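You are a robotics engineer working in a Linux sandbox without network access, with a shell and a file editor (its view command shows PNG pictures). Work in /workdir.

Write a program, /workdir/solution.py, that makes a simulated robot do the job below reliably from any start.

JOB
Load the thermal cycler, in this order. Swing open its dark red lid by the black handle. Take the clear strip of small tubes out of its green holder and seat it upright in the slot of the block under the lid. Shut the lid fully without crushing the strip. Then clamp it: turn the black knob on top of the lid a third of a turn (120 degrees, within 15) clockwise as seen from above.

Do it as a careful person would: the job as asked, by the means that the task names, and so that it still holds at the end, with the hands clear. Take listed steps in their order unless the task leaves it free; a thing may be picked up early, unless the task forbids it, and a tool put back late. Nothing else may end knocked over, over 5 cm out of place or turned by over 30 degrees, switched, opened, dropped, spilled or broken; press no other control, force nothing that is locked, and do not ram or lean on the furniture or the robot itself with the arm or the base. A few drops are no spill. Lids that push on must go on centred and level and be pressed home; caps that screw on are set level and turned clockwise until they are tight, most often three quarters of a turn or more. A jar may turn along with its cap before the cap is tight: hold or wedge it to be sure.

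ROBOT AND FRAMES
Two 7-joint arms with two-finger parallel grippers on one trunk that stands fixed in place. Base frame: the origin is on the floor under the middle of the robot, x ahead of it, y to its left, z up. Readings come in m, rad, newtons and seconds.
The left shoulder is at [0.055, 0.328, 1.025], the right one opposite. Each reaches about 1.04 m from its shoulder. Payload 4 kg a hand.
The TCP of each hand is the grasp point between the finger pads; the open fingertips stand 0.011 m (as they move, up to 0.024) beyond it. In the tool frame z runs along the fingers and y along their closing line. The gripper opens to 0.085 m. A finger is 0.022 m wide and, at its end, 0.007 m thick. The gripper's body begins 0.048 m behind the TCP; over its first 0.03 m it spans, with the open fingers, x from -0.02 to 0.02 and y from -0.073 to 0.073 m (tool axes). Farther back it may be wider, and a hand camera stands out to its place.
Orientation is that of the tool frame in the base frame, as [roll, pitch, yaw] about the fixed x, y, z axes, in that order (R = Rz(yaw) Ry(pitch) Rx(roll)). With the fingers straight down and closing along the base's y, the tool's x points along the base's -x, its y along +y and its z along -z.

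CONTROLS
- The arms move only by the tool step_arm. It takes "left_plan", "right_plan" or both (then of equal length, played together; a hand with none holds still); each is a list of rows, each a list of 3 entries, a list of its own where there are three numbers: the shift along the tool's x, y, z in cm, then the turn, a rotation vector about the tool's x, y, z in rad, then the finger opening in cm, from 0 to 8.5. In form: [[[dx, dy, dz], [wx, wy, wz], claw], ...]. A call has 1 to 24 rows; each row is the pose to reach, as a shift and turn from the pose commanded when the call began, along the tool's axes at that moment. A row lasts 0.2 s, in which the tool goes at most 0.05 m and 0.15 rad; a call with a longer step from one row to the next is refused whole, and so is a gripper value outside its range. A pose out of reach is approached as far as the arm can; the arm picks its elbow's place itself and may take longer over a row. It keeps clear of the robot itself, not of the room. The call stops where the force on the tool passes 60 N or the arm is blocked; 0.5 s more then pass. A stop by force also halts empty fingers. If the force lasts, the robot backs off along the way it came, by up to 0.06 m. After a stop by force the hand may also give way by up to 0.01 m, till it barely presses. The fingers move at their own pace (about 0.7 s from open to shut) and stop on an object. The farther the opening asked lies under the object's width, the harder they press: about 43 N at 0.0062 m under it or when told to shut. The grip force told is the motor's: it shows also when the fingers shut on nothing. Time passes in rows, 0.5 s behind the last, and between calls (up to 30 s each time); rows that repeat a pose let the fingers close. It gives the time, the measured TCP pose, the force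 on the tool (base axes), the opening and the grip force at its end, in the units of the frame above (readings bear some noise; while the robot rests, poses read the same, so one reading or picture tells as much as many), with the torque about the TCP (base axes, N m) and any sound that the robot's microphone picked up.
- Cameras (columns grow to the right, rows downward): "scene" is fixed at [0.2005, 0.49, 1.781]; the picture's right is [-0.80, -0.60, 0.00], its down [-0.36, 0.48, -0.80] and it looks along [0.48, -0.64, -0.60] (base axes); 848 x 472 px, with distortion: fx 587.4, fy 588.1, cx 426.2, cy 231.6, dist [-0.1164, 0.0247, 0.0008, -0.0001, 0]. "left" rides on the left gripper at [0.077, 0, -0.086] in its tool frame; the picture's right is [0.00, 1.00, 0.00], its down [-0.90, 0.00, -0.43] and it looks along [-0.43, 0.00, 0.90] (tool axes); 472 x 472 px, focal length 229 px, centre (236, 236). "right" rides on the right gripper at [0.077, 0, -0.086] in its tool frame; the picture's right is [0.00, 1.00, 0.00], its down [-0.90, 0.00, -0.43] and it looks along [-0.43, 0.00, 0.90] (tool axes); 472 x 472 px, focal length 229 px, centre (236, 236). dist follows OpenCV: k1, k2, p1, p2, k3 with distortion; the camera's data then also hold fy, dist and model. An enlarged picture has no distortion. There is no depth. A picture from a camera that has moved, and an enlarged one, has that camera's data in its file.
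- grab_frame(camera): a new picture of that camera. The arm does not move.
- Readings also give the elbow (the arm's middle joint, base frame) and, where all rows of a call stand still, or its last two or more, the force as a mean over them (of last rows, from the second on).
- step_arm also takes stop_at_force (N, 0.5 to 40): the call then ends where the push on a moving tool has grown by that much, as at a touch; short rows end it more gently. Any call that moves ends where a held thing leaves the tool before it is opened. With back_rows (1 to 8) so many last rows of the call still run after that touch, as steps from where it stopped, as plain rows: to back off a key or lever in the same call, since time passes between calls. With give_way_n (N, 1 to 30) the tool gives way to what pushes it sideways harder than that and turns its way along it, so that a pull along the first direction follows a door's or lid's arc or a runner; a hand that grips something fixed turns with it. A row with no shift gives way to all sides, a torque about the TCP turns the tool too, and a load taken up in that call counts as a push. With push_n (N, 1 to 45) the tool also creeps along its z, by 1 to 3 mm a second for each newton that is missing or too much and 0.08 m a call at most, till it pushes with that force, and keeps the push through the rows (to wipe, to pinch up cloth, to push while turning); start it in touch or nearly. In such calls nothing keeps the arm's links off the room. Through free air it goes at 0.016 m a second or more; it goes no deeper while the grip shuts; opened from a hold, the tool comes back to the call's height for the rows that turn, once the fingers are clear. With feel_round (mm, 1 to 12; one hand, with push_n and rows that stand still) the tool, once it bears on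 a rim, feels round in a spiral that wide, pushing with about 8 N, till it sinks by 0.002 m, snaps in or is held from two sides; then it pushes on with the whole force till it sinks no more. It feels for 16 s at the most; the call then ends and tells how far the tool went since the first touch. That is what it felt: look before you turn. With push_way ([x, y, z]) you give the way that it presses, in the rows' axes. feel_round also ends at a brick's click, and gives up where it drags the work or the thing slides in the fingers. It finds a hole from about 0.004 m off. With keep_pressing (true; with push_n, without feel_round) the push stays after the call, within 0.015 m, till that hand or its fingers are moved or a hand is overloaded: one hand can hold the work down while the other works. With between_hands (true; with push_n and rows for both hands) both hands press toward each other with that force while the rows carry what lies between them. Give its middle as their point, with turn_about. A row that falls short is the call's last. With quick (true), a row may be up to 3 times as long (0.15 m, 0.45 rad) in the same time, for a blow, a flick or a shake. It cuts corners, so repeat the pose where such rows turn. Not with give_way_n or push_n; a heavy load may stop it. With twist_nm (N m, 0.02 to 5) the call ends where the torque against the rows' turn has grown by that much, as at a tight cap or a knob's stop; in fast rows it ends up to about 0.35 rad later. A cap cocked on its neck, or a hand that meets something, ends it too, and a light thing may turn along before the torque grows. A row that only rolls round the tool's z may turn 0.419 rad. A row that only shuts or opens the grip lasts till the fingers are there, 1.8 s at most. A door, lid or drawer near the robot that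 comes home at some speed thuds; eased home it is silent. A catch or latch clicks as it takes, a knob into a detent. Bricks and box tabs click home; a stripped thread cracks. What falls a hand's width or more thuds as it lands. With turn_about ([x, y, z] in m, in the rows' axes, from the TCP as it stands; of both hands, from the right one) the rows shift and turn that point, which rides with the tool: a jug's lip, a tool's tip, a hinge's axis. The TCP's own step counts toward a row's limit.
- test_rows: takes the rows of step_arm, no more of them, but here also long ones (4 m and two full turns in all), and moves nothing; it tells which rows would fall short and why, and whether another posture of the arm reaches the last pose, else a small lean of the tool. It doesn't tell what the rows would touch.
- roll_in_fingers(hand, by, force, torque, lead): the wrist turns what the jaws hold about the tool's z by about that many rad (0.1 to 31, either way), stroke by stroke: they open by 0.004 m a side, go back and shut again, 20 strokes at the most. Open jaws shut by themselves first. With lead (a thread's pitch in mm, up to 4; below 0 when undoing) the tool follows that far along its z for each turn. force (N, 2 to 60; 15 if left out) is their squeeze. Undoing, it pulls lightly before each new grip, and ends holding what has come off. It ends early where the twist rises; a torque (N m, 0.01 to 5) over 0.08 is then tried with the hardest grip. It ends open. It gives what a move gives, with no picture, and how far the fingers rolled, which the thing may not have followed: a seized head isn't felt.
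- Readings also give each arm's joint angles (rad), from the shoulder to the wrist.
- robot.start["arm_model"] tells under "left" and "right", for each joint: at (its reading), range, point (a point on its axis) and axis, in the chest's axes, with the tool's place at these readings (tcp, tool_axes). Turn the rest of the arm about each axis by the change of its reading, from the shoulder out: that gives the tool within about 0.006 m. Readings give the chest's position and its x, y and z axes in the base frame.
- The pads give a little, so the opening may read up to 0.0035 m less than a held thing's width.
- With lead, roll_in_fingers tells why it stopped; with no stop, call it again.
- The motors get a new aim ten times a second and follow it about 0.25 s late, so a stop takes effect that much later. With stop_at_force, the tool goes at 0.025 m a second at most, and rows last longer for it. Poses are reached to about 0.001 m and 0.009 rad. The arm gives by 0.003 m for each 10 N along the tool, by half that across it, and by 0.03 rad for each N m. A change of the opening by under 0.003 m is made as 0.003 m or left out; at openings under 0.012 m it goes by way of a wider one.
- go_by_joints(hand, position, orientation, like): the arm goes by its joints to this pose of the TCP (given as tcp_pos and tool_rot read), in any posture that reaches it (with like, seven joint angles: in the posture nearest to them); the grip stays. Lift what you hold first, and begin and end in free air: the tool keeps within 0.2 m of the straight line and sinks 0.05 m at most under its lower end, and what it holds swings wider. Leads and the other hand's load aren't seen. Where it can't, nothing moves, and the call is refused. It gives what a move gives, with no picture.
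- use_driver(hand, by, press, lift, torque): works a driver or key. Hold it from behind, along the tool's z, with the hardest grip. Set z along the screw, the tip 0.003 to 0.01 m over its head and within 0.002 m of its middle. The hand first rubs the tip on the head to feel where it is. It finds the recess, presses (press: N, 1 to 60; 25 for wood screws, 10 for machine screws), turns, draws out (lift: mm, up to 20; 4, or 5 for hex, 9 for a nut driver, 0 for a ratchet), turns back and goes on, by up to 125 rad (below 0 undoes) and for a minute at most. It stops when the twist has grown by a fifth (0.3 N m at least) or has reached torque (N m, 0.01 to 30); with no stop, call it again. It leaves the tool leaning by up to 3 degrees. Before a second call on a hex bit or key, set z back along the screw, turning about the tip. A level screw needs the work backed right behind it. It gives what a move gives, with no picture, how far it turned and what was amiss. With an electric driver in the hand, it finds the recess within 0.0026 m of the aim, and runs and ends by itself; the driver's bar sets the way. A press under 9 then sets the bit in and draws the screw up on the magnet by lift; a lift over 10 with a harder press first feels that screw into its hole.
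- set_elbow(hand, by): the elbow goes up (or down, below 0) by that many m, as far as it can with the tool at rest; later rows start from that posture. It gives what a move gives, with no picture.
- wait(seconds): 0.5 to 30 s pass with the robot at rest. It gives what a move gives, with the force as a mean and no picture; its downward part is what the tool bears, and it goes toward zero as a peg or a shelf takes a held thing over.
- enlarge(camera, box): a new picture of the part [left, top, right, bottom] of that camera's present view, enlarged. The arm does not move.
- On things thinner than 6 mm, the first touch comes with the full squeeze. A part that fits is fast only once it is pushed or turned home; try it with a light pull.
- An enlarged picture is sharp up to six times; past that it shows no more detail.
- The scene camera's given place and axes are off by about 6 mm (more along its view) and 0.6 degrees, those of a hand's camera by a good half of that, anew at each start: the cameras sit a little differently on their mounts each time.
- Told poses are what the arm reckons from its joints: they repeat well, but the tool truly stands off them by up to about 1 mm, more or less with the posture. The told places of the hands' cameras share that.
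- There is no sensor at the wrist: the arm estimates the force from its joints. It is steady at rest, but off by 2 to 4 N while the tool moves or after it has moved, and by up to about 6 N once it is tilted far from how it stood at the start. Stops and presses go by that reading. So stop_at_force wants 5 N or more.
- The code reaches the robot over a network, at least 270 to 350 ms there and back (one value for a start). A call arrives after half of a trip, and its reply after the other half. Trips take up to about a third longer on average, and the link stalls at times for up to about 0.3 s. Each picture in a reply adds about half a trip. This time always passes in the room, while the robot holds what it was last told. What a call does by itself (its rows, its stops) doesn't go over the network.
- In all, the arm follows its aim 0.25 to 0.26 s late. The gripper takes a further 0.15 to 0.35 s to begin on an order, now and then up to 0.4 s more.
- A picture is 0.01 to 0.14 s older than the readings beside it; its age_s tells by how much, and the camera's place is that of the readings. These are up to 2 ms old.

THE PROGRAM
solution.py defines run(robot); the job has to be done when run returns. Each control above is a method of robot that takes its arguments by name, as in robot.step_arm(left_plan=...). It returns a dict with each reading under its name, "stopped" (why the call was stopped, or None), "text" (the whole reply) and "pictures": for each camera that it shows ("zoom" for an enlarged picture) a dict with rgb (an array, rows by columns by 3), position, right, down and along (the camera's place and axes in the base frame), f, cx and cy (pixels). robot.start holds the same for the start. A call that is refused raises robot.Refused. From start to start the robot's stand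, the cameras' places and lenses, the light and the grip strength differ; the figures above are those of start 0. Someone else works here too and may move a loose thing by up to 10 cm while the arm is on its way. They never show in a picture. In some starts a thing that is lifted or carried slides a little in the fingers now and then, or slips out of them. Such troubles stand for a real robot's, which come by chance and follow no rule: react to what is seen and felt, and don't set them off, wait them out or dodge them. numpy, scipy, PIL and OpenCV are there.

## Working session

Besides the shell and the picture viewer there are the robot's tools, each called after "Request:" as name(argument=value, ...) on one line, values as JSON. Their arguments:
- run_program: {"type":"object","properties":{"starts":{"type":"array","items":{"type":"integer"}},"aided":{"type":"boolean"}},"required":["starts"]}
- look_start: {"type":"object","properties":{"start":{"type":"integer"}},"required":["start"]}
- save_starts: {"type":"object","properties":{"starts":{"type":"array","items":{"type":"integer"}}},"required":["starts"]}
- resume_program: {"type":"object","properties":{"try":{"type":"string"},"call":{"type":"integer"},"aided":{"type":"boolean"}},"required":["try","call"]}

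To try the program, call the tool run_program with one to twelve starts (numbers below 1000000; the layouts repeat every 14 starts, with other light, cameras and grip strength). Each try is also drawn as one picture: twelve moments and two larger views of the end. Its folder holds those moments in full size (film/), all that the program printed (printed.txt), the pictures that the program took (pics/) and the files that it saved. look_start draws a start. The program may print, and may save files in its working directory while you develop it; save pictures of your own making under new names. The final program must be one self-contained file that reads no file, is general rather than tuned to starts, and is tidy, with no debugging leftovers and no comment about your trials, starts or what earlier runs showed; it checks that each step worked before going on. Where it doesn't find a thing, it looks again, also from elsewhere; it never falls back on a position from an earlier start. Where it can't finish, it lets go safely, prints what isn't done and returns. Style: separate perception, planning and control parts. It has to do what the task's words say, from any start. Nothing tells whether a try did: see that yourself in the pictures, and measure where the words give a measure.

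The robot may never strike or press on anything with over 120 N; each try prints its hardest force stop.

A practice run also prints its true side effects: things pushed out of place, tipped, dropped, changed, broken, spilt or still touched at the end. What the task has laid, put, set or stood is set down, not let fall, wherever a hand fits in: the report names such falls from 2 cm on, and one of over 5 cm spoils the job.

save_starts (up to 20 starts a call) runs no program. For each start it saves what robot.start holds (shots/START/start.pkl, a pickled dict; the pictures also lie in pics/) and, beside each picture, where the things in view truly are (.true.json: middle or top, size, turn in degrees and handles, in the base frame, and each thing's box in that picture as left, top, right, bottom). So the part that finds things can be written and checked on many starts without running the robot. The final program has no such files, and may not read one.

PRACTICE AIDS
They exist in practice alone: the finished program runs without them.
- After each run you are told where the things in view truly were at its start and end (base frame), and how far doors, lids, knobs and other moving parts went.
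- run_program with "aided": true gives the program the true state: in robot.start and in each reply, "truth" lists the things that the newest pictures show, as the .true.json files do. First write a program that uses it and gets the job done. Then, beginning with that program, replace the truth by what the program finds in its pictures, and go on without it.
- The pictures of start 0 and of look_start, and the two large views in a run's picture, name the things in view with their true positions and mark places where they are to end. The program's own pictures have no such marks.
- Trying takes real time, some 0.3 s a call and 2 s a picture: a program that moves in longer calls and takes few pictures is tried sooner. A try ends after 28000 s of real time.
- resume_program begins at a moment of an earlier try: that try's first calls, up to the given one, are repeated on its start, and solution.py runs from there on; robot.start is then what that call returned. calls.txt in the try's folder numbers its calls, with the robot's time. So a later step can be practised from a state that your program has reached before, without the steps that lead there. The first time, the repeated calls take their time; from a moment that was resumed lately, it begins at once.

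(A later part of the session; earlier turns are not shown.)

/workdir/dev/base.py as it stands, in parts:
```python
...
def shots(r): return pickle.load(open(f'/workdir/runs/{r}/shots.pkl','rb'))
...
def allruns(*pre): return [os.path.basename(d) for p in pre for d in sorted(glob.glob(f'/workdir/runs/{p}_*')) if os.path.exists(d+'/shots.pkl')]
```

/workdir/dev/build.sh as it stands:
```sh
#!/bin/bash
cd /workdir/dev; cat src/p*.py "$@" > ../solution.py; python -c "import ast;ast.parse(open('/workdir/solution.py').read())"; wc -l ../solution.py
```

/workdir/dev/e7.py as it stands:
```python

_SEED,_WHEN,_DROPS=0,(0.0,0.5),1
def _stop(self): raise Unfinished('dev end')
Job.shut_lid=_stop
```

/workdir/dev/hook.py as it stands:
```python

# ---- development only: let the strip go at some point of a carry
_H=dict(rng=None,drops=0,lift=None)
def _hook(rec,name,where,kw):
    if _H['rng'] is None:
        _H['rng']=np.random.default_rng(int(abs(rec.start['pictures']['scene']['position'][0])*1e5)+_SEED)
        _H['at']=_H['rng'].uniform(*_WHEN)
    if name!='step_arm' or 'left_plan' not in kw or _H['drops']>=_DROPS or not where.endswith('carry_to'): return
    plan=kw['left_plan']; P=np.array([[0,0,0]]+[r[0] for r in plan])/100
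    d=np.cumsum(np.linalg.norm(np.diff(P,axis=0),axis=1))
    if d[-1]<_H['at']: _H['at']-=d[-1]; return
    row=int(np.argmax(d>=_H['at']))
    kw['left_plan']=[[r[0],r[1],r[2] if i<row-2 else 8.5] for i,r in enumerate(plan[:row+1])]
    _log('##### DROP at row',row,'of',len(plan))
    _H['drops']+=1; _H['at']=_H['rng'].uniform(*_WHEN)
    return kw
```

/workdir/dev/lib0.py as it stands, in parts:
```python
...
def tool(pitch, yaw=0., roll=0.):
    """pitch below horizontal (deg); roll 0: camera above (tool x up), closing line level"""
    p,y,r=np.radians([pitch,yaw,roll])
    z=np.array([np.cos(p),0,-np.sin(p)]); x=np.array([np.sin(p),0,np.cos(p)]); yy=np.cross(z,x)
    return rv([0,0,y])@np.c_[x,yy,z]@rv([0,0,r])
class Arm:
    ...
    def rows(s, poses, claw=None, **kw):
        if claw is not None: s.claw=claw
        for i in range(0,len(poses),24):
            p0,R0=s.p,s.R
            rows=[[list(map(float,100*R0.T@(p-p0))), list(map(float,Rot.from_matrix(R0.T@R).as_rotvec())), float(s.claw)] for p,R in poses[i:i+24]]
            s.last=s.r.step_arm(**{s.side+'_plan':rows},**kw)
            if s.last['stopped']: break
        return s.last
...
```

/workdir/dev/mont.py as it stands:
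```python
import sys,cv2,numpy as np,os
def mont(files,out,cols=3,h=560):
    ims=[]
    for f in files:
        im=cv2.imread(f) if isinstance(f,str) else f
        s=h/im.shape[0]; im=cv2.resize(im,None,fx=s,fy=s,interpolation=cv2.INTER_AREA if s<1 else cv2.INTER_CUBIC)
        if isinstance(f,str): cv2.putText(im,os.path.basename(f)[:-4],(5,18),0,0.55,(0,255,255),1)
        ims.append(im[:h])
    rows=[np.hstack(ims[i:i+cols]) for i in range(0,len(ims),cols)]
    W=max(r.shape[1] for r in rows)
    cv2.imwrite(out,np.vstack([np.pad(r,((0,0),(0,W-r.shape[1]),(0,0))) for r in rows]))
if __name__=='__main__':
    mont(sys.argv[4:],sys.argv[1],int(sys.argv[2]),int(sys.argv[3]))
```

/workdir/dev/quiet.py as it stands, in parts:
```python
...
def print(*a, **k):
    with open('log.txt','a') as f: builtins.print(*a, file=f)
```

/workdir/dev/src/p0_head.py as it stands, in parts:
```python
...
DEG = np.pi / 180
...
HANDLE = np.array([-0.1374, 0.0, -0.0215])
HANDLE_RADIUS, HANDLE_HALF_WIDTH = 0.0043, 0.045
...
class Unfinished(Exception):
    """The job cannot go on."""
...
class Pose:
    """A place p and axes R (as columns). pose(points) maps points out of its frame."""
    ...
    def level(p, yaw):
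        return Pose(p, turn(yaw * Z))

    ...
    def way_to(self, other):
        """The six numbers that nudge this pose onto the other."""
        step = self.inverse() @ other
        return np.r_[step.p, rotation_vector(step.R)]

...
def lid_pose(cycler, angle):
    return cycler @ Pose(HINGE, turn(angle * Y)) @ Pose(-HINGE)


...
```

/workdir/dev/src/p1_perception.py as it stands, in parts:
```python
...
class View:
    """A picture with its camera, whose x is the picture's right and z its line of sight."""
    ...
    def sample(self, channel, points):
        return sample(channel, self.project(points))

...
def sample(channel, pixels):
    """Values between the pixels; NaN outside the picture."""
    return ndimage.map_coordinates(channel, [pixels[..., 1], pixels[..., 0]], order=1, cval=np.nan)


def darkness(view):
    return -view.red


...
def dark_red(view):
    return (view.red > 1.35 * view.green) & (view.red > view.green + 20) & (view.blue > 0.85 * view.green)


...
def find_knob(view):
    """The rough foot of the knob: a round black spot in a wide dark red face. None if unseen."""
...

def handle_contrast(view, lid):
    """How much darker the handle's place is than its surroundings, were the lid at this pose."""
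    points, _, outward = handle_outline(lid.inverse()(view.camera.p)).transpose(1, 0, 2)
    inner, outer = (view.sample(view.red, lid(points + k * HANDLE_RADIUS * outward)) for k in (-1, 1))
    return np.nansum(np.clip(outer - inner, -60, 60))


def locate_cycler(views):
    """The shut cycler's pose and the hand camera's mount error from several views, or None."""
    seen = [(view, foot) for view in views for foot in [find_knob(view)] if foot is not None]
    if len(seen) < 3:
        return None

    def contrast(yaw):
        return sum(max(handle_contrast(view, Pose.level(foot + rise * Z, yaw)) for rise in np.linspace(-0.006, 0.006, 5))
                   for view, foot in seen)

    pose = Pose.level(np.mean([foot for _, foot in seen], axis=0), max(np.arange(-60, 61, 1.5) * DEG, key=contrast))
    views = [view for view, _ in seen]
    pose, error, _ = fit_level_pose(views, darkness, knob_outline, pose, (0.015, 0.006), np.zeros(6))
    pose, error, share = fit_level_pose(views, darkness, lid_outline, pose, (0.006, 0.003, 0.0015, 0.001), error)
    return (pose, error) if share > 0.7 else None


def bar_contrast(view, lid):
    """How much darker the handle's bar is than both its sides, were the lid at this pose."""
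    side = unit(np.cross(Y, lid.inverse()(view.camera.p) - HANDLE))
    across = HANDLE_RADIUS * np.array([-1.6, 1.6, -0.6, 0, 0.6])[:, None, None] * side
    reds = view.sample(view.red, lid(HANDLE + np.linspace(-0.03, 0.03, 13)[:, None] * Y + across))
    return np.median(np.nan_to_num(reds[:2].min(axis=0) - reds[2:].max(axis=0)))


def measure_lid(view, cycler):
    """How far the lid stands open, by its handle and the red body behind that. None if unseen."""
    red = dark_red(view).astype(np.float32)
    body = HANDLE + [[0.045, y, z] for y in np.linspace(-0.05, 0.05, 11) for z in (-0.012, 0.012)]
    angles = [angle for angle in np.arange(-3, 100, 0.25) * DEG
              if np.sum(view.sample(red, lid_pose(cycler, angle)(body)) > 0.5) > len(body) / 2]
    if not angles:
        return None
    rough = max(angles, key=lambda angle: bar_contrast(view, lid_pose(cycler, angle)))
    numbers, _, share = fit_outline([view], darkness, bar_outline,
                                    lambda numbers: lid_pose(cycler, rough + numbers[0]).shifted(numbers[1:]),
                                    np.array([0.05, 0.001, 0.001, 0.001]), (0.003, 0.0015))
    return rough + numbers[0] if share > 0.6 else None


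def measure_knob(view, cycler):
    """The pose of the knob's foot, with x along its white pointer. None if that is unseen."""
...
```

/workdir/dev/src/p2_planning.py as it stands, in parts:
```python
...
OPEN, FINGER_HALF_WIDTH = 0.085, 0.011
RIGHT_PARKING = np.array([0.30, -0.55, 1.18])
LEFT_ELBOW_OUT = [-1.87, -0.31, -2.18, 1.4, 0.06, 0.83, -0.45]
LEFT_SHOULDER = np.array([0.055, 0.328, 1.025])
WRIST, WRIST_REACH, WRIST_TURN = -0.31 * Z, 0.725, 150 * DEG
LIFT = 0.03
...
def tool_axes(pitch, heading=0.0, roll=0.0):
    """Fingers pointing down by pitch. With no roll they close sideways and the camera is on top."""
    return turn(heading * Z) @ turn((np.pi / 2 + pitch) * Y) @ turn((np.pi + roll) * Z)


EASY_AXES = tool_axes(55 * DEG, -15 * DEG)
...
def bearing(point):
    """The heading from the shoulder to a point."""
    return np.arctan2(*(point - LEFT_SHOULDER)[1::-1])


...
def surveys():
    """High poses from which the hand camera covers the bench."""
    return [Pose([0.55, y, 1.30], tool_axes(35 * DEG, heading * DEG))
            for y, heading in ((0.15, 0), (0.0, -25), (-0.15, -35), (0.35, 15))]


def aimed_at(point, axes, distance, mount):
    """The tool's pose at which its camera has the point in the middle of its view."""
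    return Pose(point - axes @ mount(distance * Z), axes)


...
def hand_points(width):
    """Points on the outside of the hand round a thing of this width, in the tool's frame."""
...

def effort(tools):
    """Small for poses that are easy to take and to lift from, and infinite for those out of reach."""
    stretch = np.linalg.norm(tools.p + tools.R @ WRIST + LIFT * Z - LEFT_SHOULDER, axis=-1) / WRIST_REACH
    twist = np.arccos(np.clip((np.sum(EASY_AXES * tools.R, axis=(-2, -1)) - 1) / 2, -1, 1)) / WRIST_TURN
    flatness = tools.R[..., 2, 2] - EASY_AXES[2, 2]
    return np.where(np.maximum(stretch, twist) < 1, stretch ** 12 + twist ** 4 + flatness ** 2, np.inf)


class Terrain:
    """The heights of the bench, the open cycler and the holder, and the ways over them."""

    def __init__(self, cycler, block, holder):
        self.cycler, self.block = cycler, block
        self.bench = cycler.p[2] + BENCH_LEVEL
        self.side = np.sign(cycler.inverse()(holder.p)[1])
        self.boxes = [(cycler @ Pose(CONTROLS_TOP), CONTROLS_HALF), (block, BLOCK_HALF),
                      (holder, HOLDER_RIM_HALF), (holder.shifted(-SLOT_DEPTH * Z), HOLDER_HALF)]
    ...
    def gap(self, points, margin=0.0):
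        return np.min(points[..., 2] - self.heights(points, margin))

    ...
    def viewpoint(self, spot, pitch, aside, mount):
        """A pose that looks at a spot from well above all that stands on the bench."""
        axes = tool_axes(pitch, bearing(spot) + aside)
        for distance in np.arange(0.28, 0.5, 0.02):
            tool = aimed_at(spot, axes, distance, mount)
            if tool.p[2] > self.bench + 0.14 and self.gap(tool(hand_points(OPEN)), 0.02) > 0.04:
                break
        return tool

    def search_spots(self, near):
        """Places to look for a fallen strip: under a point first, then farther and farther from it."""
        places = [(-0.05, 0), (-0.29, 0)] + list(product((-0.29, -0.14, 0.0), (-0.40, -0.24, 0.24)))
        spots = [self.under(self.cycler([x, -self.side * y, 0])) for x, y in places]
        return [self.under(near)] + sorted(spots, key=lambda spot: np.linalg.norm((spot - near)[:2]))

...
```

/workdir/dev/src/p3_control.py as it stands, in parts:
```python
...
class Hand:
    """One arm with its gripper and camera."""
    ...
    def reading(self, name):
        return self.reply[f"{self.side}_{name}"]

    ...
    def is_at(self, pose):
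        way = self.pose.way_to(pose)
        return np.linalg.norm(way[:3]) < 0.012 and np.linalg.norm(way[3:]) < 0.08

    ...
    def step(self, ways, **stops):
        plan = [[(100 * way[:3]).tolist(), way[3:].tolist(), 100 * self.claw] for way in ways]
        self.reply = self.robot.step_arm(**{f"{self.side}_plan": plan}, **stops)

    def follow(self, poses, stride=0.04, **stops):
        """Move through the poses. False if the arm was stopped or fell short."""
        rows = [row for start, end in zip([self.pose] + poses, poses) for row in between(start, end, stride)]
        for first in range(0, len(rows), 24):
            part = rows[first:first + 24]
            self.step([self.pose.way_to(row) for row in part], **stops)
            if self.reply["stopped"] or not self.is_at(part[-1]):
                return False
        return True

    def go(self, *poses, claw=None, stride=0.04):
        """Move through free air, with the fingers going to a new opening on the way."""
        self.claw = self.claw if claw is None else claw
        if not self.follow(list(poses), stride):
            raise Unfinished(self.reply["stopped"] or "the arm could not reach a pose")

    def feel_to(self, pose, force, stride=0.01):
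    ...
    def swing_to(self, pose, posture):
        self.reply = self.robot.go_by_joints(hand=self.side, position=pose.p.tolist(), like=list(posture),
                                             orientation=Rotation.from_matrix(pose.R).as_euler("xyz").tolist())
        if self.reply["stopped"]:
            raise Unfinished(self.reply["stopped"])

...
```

```bash
cd /workdir/dev; cat t_cyc.py; python - <<'E'
p='src/p1_perception.py'; s=open(p).read()
s=s.replace('''def darkness(view):
    return -view.red
''','''def blackness(view):
    """High on black things, even where they glint, and low on white and red ones."""
    return view.green - 2 * view.red
''').replace('darkness','blackness')
s=s.replace('''    inner, outer = (view.sample(view.red, lid(points + k * HANDLE_RADIUS * outward)) for k in (-1, 1))
    return np.nansum(np.clip(outer - inner, -60, 60))''','''    inner, outer = (view.sample(black, lid(points + k * HANDLE_RADIUS * outward)) for k in (-1, 1))
    return np.nansum(np.clip(inner - outer, -80, 80))''').replace('def handle_contrast(view, lid)','def handle_contrast(view, black, lid)')
s=s.replace('''    seen = [(view, foot) for view in views for foot in [find_knob(view)] if foot is not None]''','''    seen = [(view, blackness(view), foot) for view in views for foot in [find_knob(view)] if foot is not None]''')
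s=s.replace('''        return sum(max(handle_contrast(view, Pose.level(foot + rise * Z, yaw)) for rise in np.linspace(-0.006, 0.006, 5))
                   for view, foot in seen)

    pose = Pose.level(np.mean([foot for _, foot in seen], axis=0), max(np.arange(-60, 61, 1.5) * DEG, key=contrast))
    views = [view for view, _ in seen]
''','''        return sum(max(handle_contrast(view, black, Pose.level(foot + rise * Z, yaw))
                       for rise in np.linspace(-0.006, 0.006, 5)) for view, black, foot in seen)

    views, _, feet = zip(*seen)
    pose = Pose.level(np.mean(feet, axis=0), max(np.arange(-60, 61, 1.5) * DEG, key=contrast))
''')
s=s.replace('def bar_contrast(view, lid)','def bar_contrast(view, black, lid)')
s=s.replace('''    reds = view.sample(view.red, lid(HANDLE + np.linspace(-0.03, 0.03, 13)[:, None] * Y + across))
    return np.median(np.nan_to_num(reds[:2].min(axis=0) - reds[2:].max(axis=0)))''','''    values = view.sample(black, lid(HANDLE + np.linspace(-0.03, 0.03, 13)[:, None] * Y + across))
    return np.median(np.nan_to_num(values[2:].min(axis=0) - values[:2].max(axis=0)))''')
s=s.replace("    red = dark_red(view).astype(np.float32)\n","    red, black = dark_red(view).astype(np.float32), blackness(view)\n")
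s=s.replace("> len(body) / 2]","> len(body) / 3]").replace("bar_contrast(view, lid_pose(cycler, angle))","bar_contrast(view, black, lid_pose(cycler, angle))")
open(p,'w').write(s)
E
cat > t_lid.py <<'E'
from base import *
import base as B_
_f=fit_outline
def fit_outline(*a,**k):
    global SH
    r=_f(*a,**k); SH=r[2]; return r
B_.fit_outline=fit_outline
for r in allruns(*sys.argv[1:]):
    S=shots(r)
    V=[View(s['pic']) for s in S if s['tag'].endswith('find_cycler') and s['pic']['f']>240][-4:]
    c,m=locate_cycler(V); out=[r.ljust(12),(c.p*1000-[0,0,1097]+25)%50-25-[0,-10,0],round(c.yaw/DEG,1),f'{SH:.2f}']
    for s in S:
        if 'see_lid' in s['tag']:
            v=View(s['pic'],m); SH=0; a=measure_lid(v,c); bl=blackness(v)
            b=max(bar_contrast(v,bl,lid_pose(c,x)) for x in np.arange(-3,100,0.25)*DEG)
            out.append(f"{a if a is None else round(a/DEG,1)}({b:.0f},{SH:.2f})")
        if 'see_knob' in s['tag']:
            v=View(s['pic'],m); k=measure_knob(v,c); out.append(f"k{k and round(k.yaw/DEG)}({SH:.2f})")
    print(*out,flush=True)
E
python t_lid.py 007 008 009 011 012
```

```text
from base import *
M={}
for r in RUNS:
    S=load(r)
    kn=np.array(th(S['view0']['truth'],'cycler clamp knob')['pivot'])-0.003*Z
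    k=find_knob(View(S['survey']['pic']))
    t=time.time()
    res=locate_cycler([View(S[f'view{i}z']['pic']) for i in range(4)])
    if res is None: print(r,None); continue
    pose,m,sh=res; M[r]=m
    out=[r[-7:],(k-kn)*1000,(pose.p-kn)*1000,round(pose.yaw/DEG,2),m[:3]*1000,round(sh,2),round(time.time()-t,1)]
    st=kn+[-0.29,-0.24,-0.172]
    out.append('B')
    for tag in ('block0z','block1z'):
        b,_,s1=fit_level_pose([View(S[tag]['pic'],m)],dullness,block_outline,pose@Pose(BLOCK_TOP),(0.003,0.0015,0.0008)); out.append((b.p-kn-BLOCK_TOP)*1000)
    out.append('H')
    for tag in ('holder0z','holder1z'):
        h,_,s2=fit_level_pose([View(S[tag]['pic'],m)],greenness,holder_outline,Pose(st),(0.005,0.002,0.0008)); out.append((h.p-st)*1000)
    print(*out)
pickle.dump(M,open('mounts.pkl','wb'))
ims=[draw(View(S['block1z']['pic'],m),dullness,block_outline,b),draw(View(S['holder1z']['pic'],m),greenness,holder_outline,h)]
mont(ims,'../my/a.png',2,800)
007_start1   [-0.99 -0.25 -0.21] -0.0 0.94 0.0(82,0.96) 76.9(149,1.00) 77.0(134,1.00) 0.0(81,1.00) k0(0.97) k-60(0.97) k-118(0.97)
008_start14  [-0.64 -1.29  1.06] -0.1 0.91 -0.1(78,0.96) 78.3(136,1.00) 78.3(142,1.00) -0.2(83,0.96) None(150,0.00) None(0,0.00) -0.2(87,0.96) k0(0.97) k-58(0.97) k-118(0.97)
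008_start15  [-0.68  1.55  0.77] 0.3 0.89 0.1(72,0.96) None(134,0.00) None(0,0.00) None(143,0.04) None(0,0.00) None(134,0.04) None(0,0.00) None(145,0.04)
008_start16  [-0.77  0.06  0.82] 0.0 0.85 0.0(75,0.96) 78.0(111,1.00) 77.7(120,1.00) -0.0(81,0.96) k0(1.00) k-59(1.00) k-117(1.00)
008_start17  [ 0.16  1.68 -1.02] 0.2 0.90 0.2(86,0.96) None(155,0.04) None(0,0.00) 0.2(85,1.00)
008_start18  [-1.44 -3.4   1.86] -0.0 0.85 -0.1(89,0.96) 78.2(118,1.00) 77.9(137,1.00) -0.2(80,0.96) k0(1.00) k-59(1.00) k-119(0.97)
008_start19  [ 0.7  -0.35  0.82] -0.1 0.87 0.0(91,0.96) 78.0(119,1.00) 78.0(113,1.00) 0.1(90,0.96) k0(0.97) k-59(0.97) k-118(0.97)
008_start20  [ 0.92 -1.11  2.01] -0.2 0.91 -0.2(97,0.96) None(186,0.50) None(4,0.00) -0.2(107,0.96)
008_start21  [ 0.49  1.55 -0.48] 0.3 0.90 0.2(78,0.96) None(151,0.00) None(0,0.00) 0.1(71,1.00)
008_start22  [ 0.5  -0.5  -0.22] -0.0 0.94 0.2(85,0.96) None(142,0.50) None(0,0.00) 0.2(81,0.96)
008_start23  [ 1.06 -1.34  1.77] -0.1 0.94 0.1(113,1.00) None(191,0.04) None(0,0.00) 0.0(113,1.00) 77.3(127,1.00) 77.2(120,1.00) -0.0(116,1.00) k0(0.97) k-59(0.97) k-119(0.97)
008_start24  [0.34 2.31 0.9 ] 0.3 0.89 0.1(90,1.00) None(145,0.04) None(0,0.00) 0.1(85,0.96)
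008_start25  [-1.6   0.18  0.64] 0.0 0.88 -0.0(76,1.00) 78.1(122,1.00)
009_start0   [ 0.82  0.94 -0.45] 0.1 0.83 0.1(80,0.96) 78.1(126,1.00)
009_start1   [-1.03 -0.18 -0.18] -0.0 0.94 0.1(80,0.96) 76.9(132,1.00)
009_start2   [ 0.37 -0.92  1.21] 0.0 0.87 -0.1(84,0.96) None(141,0.04) None(0,0.00) -0.1(77,0.96) 77.2(119,1.00)
009_start3   [-0.2   0.52  1.08] 0.0 0.86 0.0(89,1.00) 77.2(132,1.00)
009_start4   [-0.94  1.38  0.13] 0.2 0.87 0.0(73,1.00) 77.3(111,1.00)
009_start5   [-0.97 -1.67  0.21] -0.2 0.88 -0.4(82,0.96) 78.0(144,1.00)
009_start6   [-0.26 -0.47  0.4 ] 0.1 0.92 0.1(83,0.96) 77.1(154,1.00)
009_start7   [ 0.87 -0.26  3.1 ] -0.0 0.94 -0.5(95,1.00) 76.2(160,1.00)
009_start8   [ 0.09 -0.09  0.85] 0.0 0.87 -0.0(84,0.96) 78.0(106,1.00)
009_start9   [ 0.2  -0.37  0.54] 0.2 0.93 0.0(84,0.96) 78.0(124,1.00)
011_start2   [ 0.36 -0.88  1.17] 0.0 0.86 -0.1(88,1.00) 78.5(106,1.00)
011_start3   [0.22 0.54 0.69] 0.1 0.88 0.0(86,0.96) 77.2(133,1.00)
011_start4   [-0.88  1.42  0.02] 0.2 0.87 0.1(81,1.00) 77.7(116,1.00)
012_start2   [ 0.44 -0.92  1.11] 0.0 0.87 -0.1(84,0.96) None(142,0.04) None(0,0.00) -0.1(77,0.96)
012_start3   [0.22 0.48 0.62] 0.1 0.88 0.0(89,0.96) 77.1(135,1.00)
```

```bash
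cd /workdir/dev; sed -i 's/return rough + numbers\[0\] if share > 0.6 else None/return rough + numbers[0] if share > 0.75 else None/' src/p1_perception.py; cat > t_cmp.py <<'E'
from base import *
import base as B_
R=allruns('008','009')
D={r:[s['pic'] for s in shots(r) if s['tag'].endswith('find_cycler') and s['pic']['f']>240][-4:] for r in R}
for name,f in (('red',lambda v:-v.red),('g-2r',lambda v:v.green-2*v.red),('g-1.5r',lambda v:0.5*v.green-1.5*v.red)):
    B_.blackness=f; E=[]
    for r in R:
        c,m=locate_cycler([View(p) for p in D[r]]); E.append(np.r_[(c.p*1000-[0,0,1097]+25)%50-25-[0,-10,0],c.yaw/DEG])
    E=np.array(E); print(name,E.mean(0),E.std(0),np.abs(E).max(0),E[4])
E
python t_cmp.py
```

```text
red [-0.1  -0.07  0.72  0.05] [0.79 1.29 0.92 0.14] [1.6  3.4  3.09 0.33] [-1.45 -3.4   1.86 -0.03]
g-2r [-0.09 -0.08  0.72  0.05] [0.79 1.29 0.92 0.14] [1.6  3.4  3.1  0.33] [-1.44 -3.4   1.86 -0.04]
g-1.5r [-0.09 -0.07  0.72  0.05] [0.79 1.29 0.92 0.14] [1.6  3.4  3.09 0.34] [-1.44 -3.4   1.86 -0.03]
```

```bash
cd /workdir/dev; sed -i 's/^_SEED.*/_SEED,_WHEN,_DROPS=1,(0.03,0.22),1/' e7.py; ./build.sh rec.py hook.py e7.py
```

```text
1247 ../solution.py
```

Request:
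run_program(starts=[2,3], aided=true)

```text
start 2: the program ran to its end; ended at 119 s after 61 calls; force stops 0; side effects: none; picture: runs/013_start2/film.png
truly, at the start (base frame, m): cycler lid middle [0.899, 0.14, 1.078], turned to -0.0 degrees (shut 0.0, open 95.0); reaction tube strip middle [0.61, -0.1, 0.929], turned -90.0 degrees; cycler clamp knob middle [0.9, 0.14, 1.108], turned to 0.0 degrees (shut 0.0, open 120.0); cuvette middle [0.64, 0.346, 0.939], turned -90.0 degrees; cuvette middle [0.64, 0.382, 0.939], turned -90.0 degrees; cuvette middle [0.64, 0.418, 0.939], turned -90.0 degrees; cuvette rack middle [0.64, 0.4, 0.921], turned -90.0 degrees; cuvette middle [0.64, 0.454, 0.939], turned -90.0 degrees; cycler cycles dial middle [0.693, 0.22, 0.981], turned to 0.0 degrees (shut 0.0, open 120.0); strip holder middle [0.61, -0.1, 0.917], turned -90.0 degrees; gel tank volts dial middle [0.77, -0.425, 0.985], turned to 0.0 degrees (shut 0.0, open 120.0); photometer power switch middle [0.696, 0.58, 0.97], turned to 7.0 degrees (shut -7.0, open 7.0); gel tank lid middle [0.795, -0.3, 0.976], turned to -0.0 degrees (shut 0.0, open 105.0)
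truly, at the end (base frame, m): cycler lid middle [1.021, 0.14, 1.168], turned to 76.9 degrees (shut 0.0, open 95.0); reaction tube strip middle [0.89, 0.139, 1.058], turned -90.0 degrees; cycler block top [0.89, 0.14, 1.043], turned -90.0 degrees; thermal cycler middle [0.86, 0.14, 0.982], turned -90.0 degrees; cycler start button middle [0.702, 0.145, 0.98], slid to -0.0 (shut 0.0, open 0.004); cycler stop button middle [0.702, 0.095, 0.98], slid to -0.0 (shut 0.0, open 0.004); cycler power switch middle [0.703, 0.042, 0.983], turned to 7.0 degrees (shut -7.0, open 7.0); cycler cycles dial middle [0.693, 0.22, 0.981], turned to 0.0 degrees (shut 0.0, open 120.0); tip box lid middle [0.95, 0.35, 0.962], turned -82.0 degrees; glass beaker middle [0.9, -0.11, 0.965], turned -90.0 degrees; pipette tip box middle [0.95, 0.35, 0.936], turned -82.0 degrees; cuvette middle [0.64, 0.346, 0.939], turned -90.0 degrees; cuvette middle [0.64, 0.382, 0.939], turned -90.0 degrees; cuvette rack middle [0.64, 0.4, 0.921], turned -90.0 degrees; cuvette middle [0.64, 0.418, 0.939], turned -90.0 degrees; strip holder middle [0.61, -0.1, 0.917], turned -90.0 degrees
truly, parts that move: cycler lid turns from 0 (shut) to 95 (open) degrees: -0 at the start, -0 to 76.9 on the way, 76.9 at the end; cycler clamp knob turns from 0 (shut) to 120 (open) degrees: 0 at the start, 0 to 0 on the way, 0 at the end; cycler cycles dial turns from 0 (shut) to 120 (open) degrees: 0 at the start, 0 to 0 on the way, 0 at the end; gel tank volts dial turns from 0 (shut) to 120 (open) degrees: 0 at the start, 0 to 0 on the way, 0 at the end; photometer power switch turns from -7 (shut) to 7 (open) degrees: 7 at the start, 7 to 7 on the way, 7 at the end; gel tank lid turns from 0 (shut) to 105 (open) degrees: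 -0 at the start, -0 to -0 on the way, -0 at the end; cycler power switch turns from -7 (shut) to 7 (open) degrees: 7 at the start, 7 to 7 on the way, 7 at the end; cycler start button slides from 0 (shut) to 4 (open) mm: -0 at the start, -0 to -0 on the way, -0 at the end
Stopped: dev end. Not done: shut the lid, turn the knob, clear the hand.

start 3: the program ran to its end; ended at 84 s after 43 calls; force stops 0; side effects: none; picture: runs/013_start3/film.png
truly, at the start (base frame, m): cycler lid middle [0.849, 0.09, 1.078], turned to -0.0 degrees (shut 0.0, open 95.0); reaction tube strip middle [0.56, -0.15, 0.929], turned -90.0 degrees; cycler clamp knob middle [0.85, 0.09, 1.108], turned to 0.0 degrees (shut 0.0, open 120.0); cuvette middle [0.59, 0.332, 0.939], turned -90.0 degrees; cuvette middle [0.59, 0.368, 0.939], turned -90.0 degrees; cuvette middle [0.59, 0.296, 0.939], turned -90.0 degrees; cuvette middle [0.59, 0.404, 0.939], turned -90.0 degrees; cuvette rack middle [0.59, 0.35, 0.921], turned -90.0 degrees; strip holder middle [0.56, -0.15, 0.917], turned -90.0 degrees; cycler cycles dial middle [0.643, 0.17, 0.981], turned to 0.0 degrees (shut 0.0, open 120.0); cycler start button middle [0.652, 0.095, 0.98], slid to -0.0 (shut 0.0, open 0.004); gel tank volts dial middle [0.72, -0.475, 0.985], turned to 0.0 degrees (shut 0.0, open 120.0); gel tank lid middle [0.745, -0.35, 0.976], turned to -0.0 degrees (shut 0.0, open 105.0); cycler stop button middle [0.652, 0.045, 0.98], slid to -0.0 (shut 0.0, open 0.004); gel tank run button middle [0.72, -0.54, 0.978], slid to -0.0 (shut 0.0, open 0.004)
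truly, at the end (base frame, m): cycler lid middle [0.97, 0.09, 1.168], turned to 76.7 degrees (shut 0.0, open 95.0); reaction tube strip middle [0.622, -0.166, 0.925], turned -92.0 degrees; cycler block top [0.84, 0.09, 1.043], turned -90.0 degrees; cycler clamp knob middle [0.999, 0.09, 1.173], turned to 0.0 degrees (shut 0.0, open 120.0); strip holder middle [0.56, -0.15, 0.917], turned -90.0 degrees; cycler power switch middle [0.653, -0.008, 0.983], turned to 7.0 degrees (shut -7.0, open 7.0); cycler stop button middle [0.652, 0.045, 0.98], slid to -0.0 (shut 0.0, open 0.004); cycler start button middle [0.652, 0.095, 0.98], slid to -0.0 (shut 0.0, open 0.004); cycler cycles dial middle [0.643, 0.17, 0.981], turned to 0.0 degrees (shut 0.0, open 120.0); gel tank lid middle [0.745, -0.35, 0.976], turned to -0.0 degrees (shut 0.0, open 105.0); glass beaker middle [0.85, -0.16, 0.965], turned -90.0 degrees; gel tray middle [0.59, -0.71, 0.925], turned -90.0 degrees; gel bench top drawer middle [0.721, -0.15, 0.753], slid to 0.0 (shut 0.0, open 0.4); gel tank volts dial middle [0.72, -0.475, 0.985], turned to 0.0 degrees (shut 0.0, open 120.0); thermal cycler middle [0.81, 0.09, 0.982], turned -90.0 degrees
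truly, parts that move: cycler lid turns from 0 (shut) to 95 (open) degrees: -0 at the start, -0 to 76.7 on the way, 76.7 at the end; cycler clamp knob turns from 0 (shut) to 120 (open) degrees: 0 at the start, 0 to 0 on the way, 0 at the end; cycler cycles dial turns from 0 (shut) to 120 (open) degrees: 0 at the start, 0 to 0 on the way, 0 at the end; cycler start button slides from 0 (shut) to 4 (open) mm: -0 at the start, -0 to -0 on the way, -0 at the end; gel tank volts dial turns from 0 (shut) to 120 (open) degrees: 0 at the start, 0 to 0 on the way, 0 at the end; gel tank lid turns from 0 (shut) to 105 (open) degrees: -0 at the start, -0 to -0 on the way, -0 at the end; cycler stop button slides from 0 (shut) to 4 (open) mm: -0 at the start, -0 to -0 on the way, -0 at the end; gel tank run button slides from 0 (shut) to 4 (open) mm: -0 at the start, -0 to -0 on the way, -0 at the end
Stopped: the arm could not reach a pose. Not done: seat the strip, shut the lid, turn the knob, clear the hand.
```

```bash
cd /workdir/dev; ./lg 013_start2 37 61 | sed 's/LS\///'; ./lg 013_start3 37 50| sed 's/LS\///'
```

```text
37 seat/carry_to l t75 [ 772.   -79.5 1110.9] F [ 0.7  2.5 -0.1] Tz -0.30 w 85.3 0.0  heard: thud
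38 find_strip/strip_near/travel l t78 [ 691.8  -50.4 1059.5] F [ 0.4  0.4 -0.9] Tz -0.01 w 85.3 0.0 
39 find_strip/strip_near enlarge left ([0.768, -0.113, 0.925], -85.0, 0)
     = find_tube_row [ 768.2 -113.7  919.1] r[0. 0. 2.]
40 find_strip/strip_near enlarge left ([0.768, -0.113, 0.925], -85.0, 0)
41 find_strip/strip_near/travel l t82 [ 612.9 -137.4 1059.5] F [-0.2  2.1 -0.5] Tz -0.32 w 85.3 0.1 
42 find_strip/strip_near enlarge left ([0.768, -0.113, 0.925], -85.0, 0)
43 find_strip/strip_near/travel l t87 [ 663.7   19.8 1076.9] F [-0.2  2.5 -1. ] Tz -0.05 w 85.3 0.0 
44 find_strip/strip_near enlarge left ([0.768, -0.113, 0.925], -85.0, 0)
     = locate_fallen_strip [ 766.9 -114.6  942.7] r[-0.2 -3.   4.2]
     = settled middle [ 767.6 -114.6  926.1] up [-0.0, 0.0, 1.0] from [ 767.6 -114.6  927.7] [-0.05, 0.0, 1.0]
     = next_move MOVE w0.076 e0.66 grip [ 760.5 -115.1  941.9] z[ 0.9  0.1 -0.5] x[0.5 0.  0.9] goal [ 890.9  139.4 1075.3] up[0. 0. 1.]
45 pick_up/travel l t92 [ 760.7 -115.1  971.3] F [-0.2  4.  -1.4] Tz -0.58 w 85.3 0.1 
46 pick_up l t94 [ 760.2 -116.   941.3] F [-0.9  1.8 -2.3] Tz -0.15 w 85.3 0.1 
47 pick_up l t96 [ 760.3 -115.9  941.7] F [-0.8  1.7 -2.1] Tz -0.13 w 76.0 18.4 
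48 pick_up l t98 [ 759.8 -115.5  972. ] F [-0.1  1.3 -2.5] Tz -0.48 w 76.0 18.1 
49 seat/see_held enlarge left ([0.768, -0.115, 0.955], -86.0, 0)
     = locate_strip [ 769.8 -115.2  971.2] r[-0.3  2.6  4.1]
50 seat/carry_to l t103 [ 881.1  139.5 1106.1] F [ 0.7  1.6 -1.4] Tz -0.26 w 76.0 18.6 
51 seat/see_held enlarge left ([0.889, 0.14, 1.089], -90.0, 1)
     = locate_strip [ 890.4  139.1 1104.2] r[ 0.2  0.5 -0.2]
52 seat l t105 [ 881.2  139.8 1096.3] F [-1.2  3.1 -0.9] Tz -0.43 w 76.0 17.7 
53 seat/see_held enlarge left ([0.889, 0.14, 1.08], -90.0, 2)
     = locate_strip [ 890.5  139.9 1095.7] r[-0.3 -0.2  0.2]
54 seat l t107 [ 881.7  140.2 1091.5] F [ 0.2  2.8 -1.2] Tz -0.40 w 76.0 17.6 
55 seat l t110 [ 881.1  139.3 1075. ] F [-0.5  1.   1.5] Tz -0.27 w 76.0 18.1 
56 seat/release l t111 [ 881.2  139.3 1072.7] F [-0.4  1.  -0.7] Tz -0.18 w 85.3 0.1 
57 seat/release l t113 [ 881.5  139.5 1102.9] F [0.1 3.3 0.3] Tz -0.50 w 85.3 0.0 
58 strip_on_block/travel l t114 [ 890.4  139.3 1116.7] F [ 0.5  2.8 -2.5] Tz -0.24 w 85.3 0.1 
59 strip_on_block enlarge left ([0.89, 0.139, 1.058], -90.0, 0)
     = locate_strip [ 890.5  138.9 1075.1] r[-0.2 -2.5 -0.2]
60 let_go l t116 [ 890.4  139.1 1116.5] F [ 0.6  2.7 -2.4] Tz -0.23 w 85.3 0.0 
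61 let_go l t119 [ 847.4  139.1 1141.6] F [0.6 0.5 0.4] Tz -0.12 w 85.3 0.0 
37 seat/carry_to l t73 [ 641.1 -151.3 1052.2] F [-0.7  0.7  0.4] Tz -0.49 w 85.3 0.1  heard: thud
38 find_strip/strip_near/travel l t76 [ 567.1 -108.  1058.8] F [-2.3  1.1  1. ] Tz -0.22 w 85.3 0.0 
39 find_strip/strip_near enlarge left ([0.622, -0.166, 0.925], -92.0, 0)
     = find_tube_row [ 622.6 -164.7  918.8] r[ 0.  0. -2.]
40 find_strip/strip_near enlarge left ([0.622, -0.166, 0.925], -92.0, 0)
41 find_strip/strip_near/travel l t80 [ 500.7 -142.6 1059.1] F [-0.5 -0.1  2.6] Tz -0.24 w 85.3 0.0 
42 let_go l t81 [ 500.9 -142.6 1059. ] F [-0.8  0.2  2.7] Tz -0.25 w 85.3 0.0 
43 let_go l t84 [ 459.3 -134.5 1085.6] F [ 0.2 -1.1  2.3] Tz -0.22 w 85.3 0.1 
```

```bash
cd /workdir/dev; cat > e6.py <<'E'

def run(robot):
    hand=Hand(robot,'left'); right=Hand(robot,'right')
    right.go(Pose(RIGHT_PARKING, right.pose.R))
    hand.swing_to(surveys()[0], LEFT_ELBOW_OUT)
    hand.go(Pose([0.567,-0.108,1.06],tool_axes(45*DEG,-30*DEG)))
    print(hand.reading('joint angles'),hand.reading('elbow'),right.reading('elbow'))
    out=open('o.txt','w')
    for z,pitch in ((1.19,25),(1.08,30)):
      for y in (-0.3,-0.17,-0.05,0.1,0.25):
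        for x in (0.18,0.22,0.26,0.30,0.34,0.38):
            R=tool_axes(pitch*DEG,0 if y<0.2 else -30*DEG); T=Pose(np.array([x,y,z])-R@WRIST,R); w=hand.pose.way_to(T)
            r=robot.test_rows(left_plan=[[(100*w[:3]).tolist(),w[3:].tolist(),8.5]])
            if 'every' in r['text']: print(z,y,x,'ok',file=out); break
            print(z,y,x,r['text'][37:130],file=out)
E
./build.sh e6.py
```

```text
1185 ../solution.py
```

Request:
run_program(starts=[0], aided=true)

```text
start 0: the program ran to its end; ended at 18 s after 26 calls; force stops 0; side effects: none; picture: runs/014_start0/film.png
truly, at the start (base frame, m): cycler lid middle [0.849, 0.09, 1.078], turned to -0.0 degrees (shut 0.0, open 95.0); reaction tube strip middle [0.56, -0.15, 0.929], turned -90.0 degrees; cycler clamp knob middle [0.85, 0.09, 1.108], turned to 0.0 degrees (shut 0.0, open 120.0); cuvette middle [0.59, 0.332, 0.939], turned -90.0 degrees; cuvette middle [0.59, 0.368, 0.939], turned -90.0 degrees; cuvette middle [0.59, 0.296, 0.939], turned -90.0 degrees; cuvette middle [0.59, 0.404, 0.939], turned -90.0 degrees; cuvette rack middle [0.59, 0.35, 0.921], turned -90.0 degrees; strip holder middle [0.56, -0.15, 0.917], turned -90.0 degrees; cycler cycles dial middle [0.643, 0.17, 0.981], turned to 0.0 degrees (shut 0.0, open 120.0); gel tank volts dial middle [0.72, -0.475, 0.985], turned to 0.0 degrees (shut 0.0, open 120.0); gel tank lid middle [0.745, -0.35, 0.976], turned to -0.0 degrees (shut 0.0, open 105.0); gel tank run button middle [0.72, -0.54, 0.978], slid to -0.0 (shut 0.0, open 0.004)
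truly, at the end (base frame, m): cycler lid middle [0.849, 0.09, 1.078], turned to -0.0 degrees (shut 0.0, open 95.0); reaction tube strip middle [0.56, -0.15, 0.929], turned -90.0 degrees; cycler clamp knob middle [0.85, 0.09, 1.108], turned to 0.0 degrees (shut 0.0, open 120.0); strip holder middle [0.56, -0.15, 0.917], turned -90.0 degrees; cycler power switch middle [0.653, -0.008, 0.983], turned to 7.0 degrees (shut -7.0, open 7.0); cycler stop button middle [0.652, 0.045, 0.98], slid to -0.0 (shut 0.0, open 0.004); cycler start button middle [0.652, 0.095, 0.98], slid to -0.0 (shut 0.0, open 0.004); cycler cycles dial middle [0.643, 0.17, 0.981], turned to 0.0 degrees (shut 0.0, open 120.0); glass beaker middle [0.85, -0.16, 0.965], turned -90.0 degrees; gel tank lid middle [0.745, -0.35, 0.976], turned to -0.0 degrees (shut 0.0, open 105.0); thermal cycler middle [0.81, 0.09, 0.982], turned -90.0 degrees; gel bench top drawer middle [0.721, -0.15, 0.753], slid to 0.0 (shut 0.0, open 0.4); gel tank volts dial middle [0.72, -0.475, 0.985], turned to 0.0 degrees (shut 0.0, open 120.0); cuvette middle [0.59, 0.296, 0.939], turned -90.0 degrees; gel tray middle [0.59, -0.71, 0.925], turned -90.0 degrees
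truly, parts that move: cycler lid turns from 0 (shut) to 95 (open) degrees: -0 at the start, -0 to -0 on the way, -0 at the end; cycler clamp knob turns from 0 (shut) to 120 (open) degrees: 0 at the start, 0 to 0 on the way, 0 at the end; cycler cycles dial turns from 0 (shut) to 120 (open) degrees: 0 at the start, 0 to 0 on the way, 0 at the end; gel tank volts dial turns from 0 (shut) to 120 (open) degrees: 0 at the start, 0 to 0 on the way, 0 at the end; gel tank lid turns from 0 (shut) to 105 (open) degrees: -0 at the start, -0 to -0 on the way, -0 at the end; gel tank run button slides from 0 (shut) to 4 (open) mm: -0 at the start, -0 to -0 on the way, -0 at the end; cycler power switch turns from -7 (shut) to 7 (open) degrees: 7 at the start, 7 to 7 on the way, 7 at the end; gel bench top drawer slides from 0 (shut) to 400 (open) mm: 0 at the start, 0 to 0 on the way, 0 at the end
[-2.028, -0.463, -2.599, 1.574, -0.253, 0.387, 0.01] [0.129, 0.1509, 1.4002] [0.1551, -0.277, 1.4321]
```

```bash
cat /workdir/runs/014_start0/o.txt
```

```text
1.19 -0.3 0.18 w 1: the arm would meet the other arm; short by 0.011 m and 0.035 rad; no clear posture reach
1.19 -0.3 0.22 ok
1.19 -0.17 0.18 w 1: the arm would meet the robot's body; short by 0.037 m and 0.192 rad; another posture of 
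1.19 -0.17 0.22 ok
1.19 -0.05 0.18 w 1: the arm would meet the robot's body; short by 0.035 m and 0.175 rad; another posture of 
1.19 -0.05 0.22 ok
1.19 0.1 0.18 ok
1.19 0.25 0.18 w 1: joint 4 at its end (1 is at the shoulder); short by 0.018 m and 0.017 rad; no clear post
1.19 0.25 0.22 ok
1.08 -0.3 0.18 w 1: the arm would meet the robot's body; short by 0.108 m and 0.244 rad; another posture of 
1.08 -0.3 0.22 ok
1.08 -0.17 0.18 w 1: the arm would meet the robot's body; short by 0.095 m and 0.279 rad; another posture of 
1.08 -0.17 0.22 w 1: the arm would meet the robot's body; short by 0.061 m and 0.209 rad; another posture of 
1.08 -0.17 0.26 w 1: the arm would meet the robot's body; short by 0.038 m and 0.14 rad; another posture of t
1.08 -0.17 0.3 ok
1.08 -0.05 0.18 w 1: the arm would meet the robot's body; short by 0.094 m and 0.279 rad; another posture of 
1.08 -0.05 0.22 w 1: the arm would meet the robot's body; short by 0.048 m and 0.157 rad; another posture of 
1.08 -0.05 0.26 ok
1.08 0.1 0.18 ok
1.08 0.25 0.18 w 1: joint 4 at its end (1 is at the shoulder); short by 0.072 m and 0.052 rad; no clear post
1.08 0.25 0.22 w 1: joint 4 at its end (1 is at the shoulder); short by 0.046 m and 0.035 rad; no clear post
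1.08 0.25 0.26 w 1: joint 4 at its end (1 is at the shoulder); short by 0.02 m and 0.017 rad; no clear postu
1.08 0.25 0.3 ok
```

```bash
cd /workdir/dev; python - <<'E'
p='src/p2_planning.py'; s=open(p).read()
s=s.replace("WRIST, WRIST_REACH, WRIST_TURN = -0.31 * Z, 0.725, 150 * DEG","WRIST, WRIST_REACH, WRIST_NEAREST, WRIST_TURN = -0.31 * Z, 0.725, 0.25, 150 * DEG")
a=s.index('def effort(tools)'); b=s.index('class Terrain')
s=s[:a]+'''def effort(tools):
    """Small for poses that are easy to take and to lift from, and infinite for those out of reach."""
    wrists = tools.p + tools.R @ WRIST
    stretch = np.linalg.norm(wrists + LIFT * Z - LEFT_SHOULDER, axis=-1) / WRIST_REACH
    crowding = WRIST_NEAREST / np.maximum(wrists[..., 0], 0.01)
    twist = np.arccos(np.clip((np.sum(EASY_AXES * tools.R, axis=(-2, -1)) - 1) / 2, -1, 1)) / WRIST_TURN
    flatness = tools.R[..., 2, 2] - EASY_AXES[2, 2]
    total = stretch ** 12 + crowding ** 12 + twist ** 4 + flatness ** 2
    return np.where((stretch < 1) & (crowding < 1) & (twist < 1), total, np.inf)


'''+s[b:]
a=s.index('        axes = tool_axes(pitch, bearing(spot) + aside)'); b=s.index('    def search_spots')
s=s[:a]+'''        tools = [aimed_at(spot, tool_axes(pitch + steeper * DEG, bearing(spot) + aside), distance, mount)
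                 for steeper in (0, 10, -10, 20) for distance in np.arange(0.28, 0.45, 0.02)]
        return max(tools, key=lambda tool: (
            tool.p[2] > self.bench + 0.14 and self.gap(tool(hand_points(OPEN)), 0.02) > 0.04, effort(tool) < np.inf))

'''+s[b:]
open(p,'w').write(s)
p='src/p3_control.py'; s=open(p).read()
s=s.replace('''            part = rows[first:first + 24]
            self.step([self.pose.way_to(row) for row in part], **stops)
            if self.reply["stopped"] or not self.is_at(part[-1]):
                return False
        return True
''','''            self.step([self.pose.way_to(row) for row in rows[first:first + 24]], **stops)
            if self.reply["stopped"] or not self.is_at(rows[first:first + 24][-1]):
                return False
        return True
''')
s=s.replace('''        """Move through free air, with the fingers going to a new opening on the way."""
        self.claw = self.claw if claw is None else claw
        if not self.follow(list(poses), stride):
            raise Unfinished(self.reply["stopped"] or "the arm could not reach a pose")
''','''        """Move through free air as far as the arm reaches, the fingers going to a new opening on the way."""
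        self.claw = self.claw if claw is None else claw
        if not self.follow(list(poses), stride) and self.reply["stopped"]:
            raise Unfinished(self.reply["stopped"])
''')
open(p,'w').write(s)
E
grep -n "stopped" /workdir/runs/013_start2/printed.txt | head -3; sed -i 's/^_SEED.*/_SEED,_WHEN,_DROPS=2,(0.02,0.16),3/' e7.py; ./build.sh rec.py hook.py e7.py
```

```text
1247 ../solution.py
```

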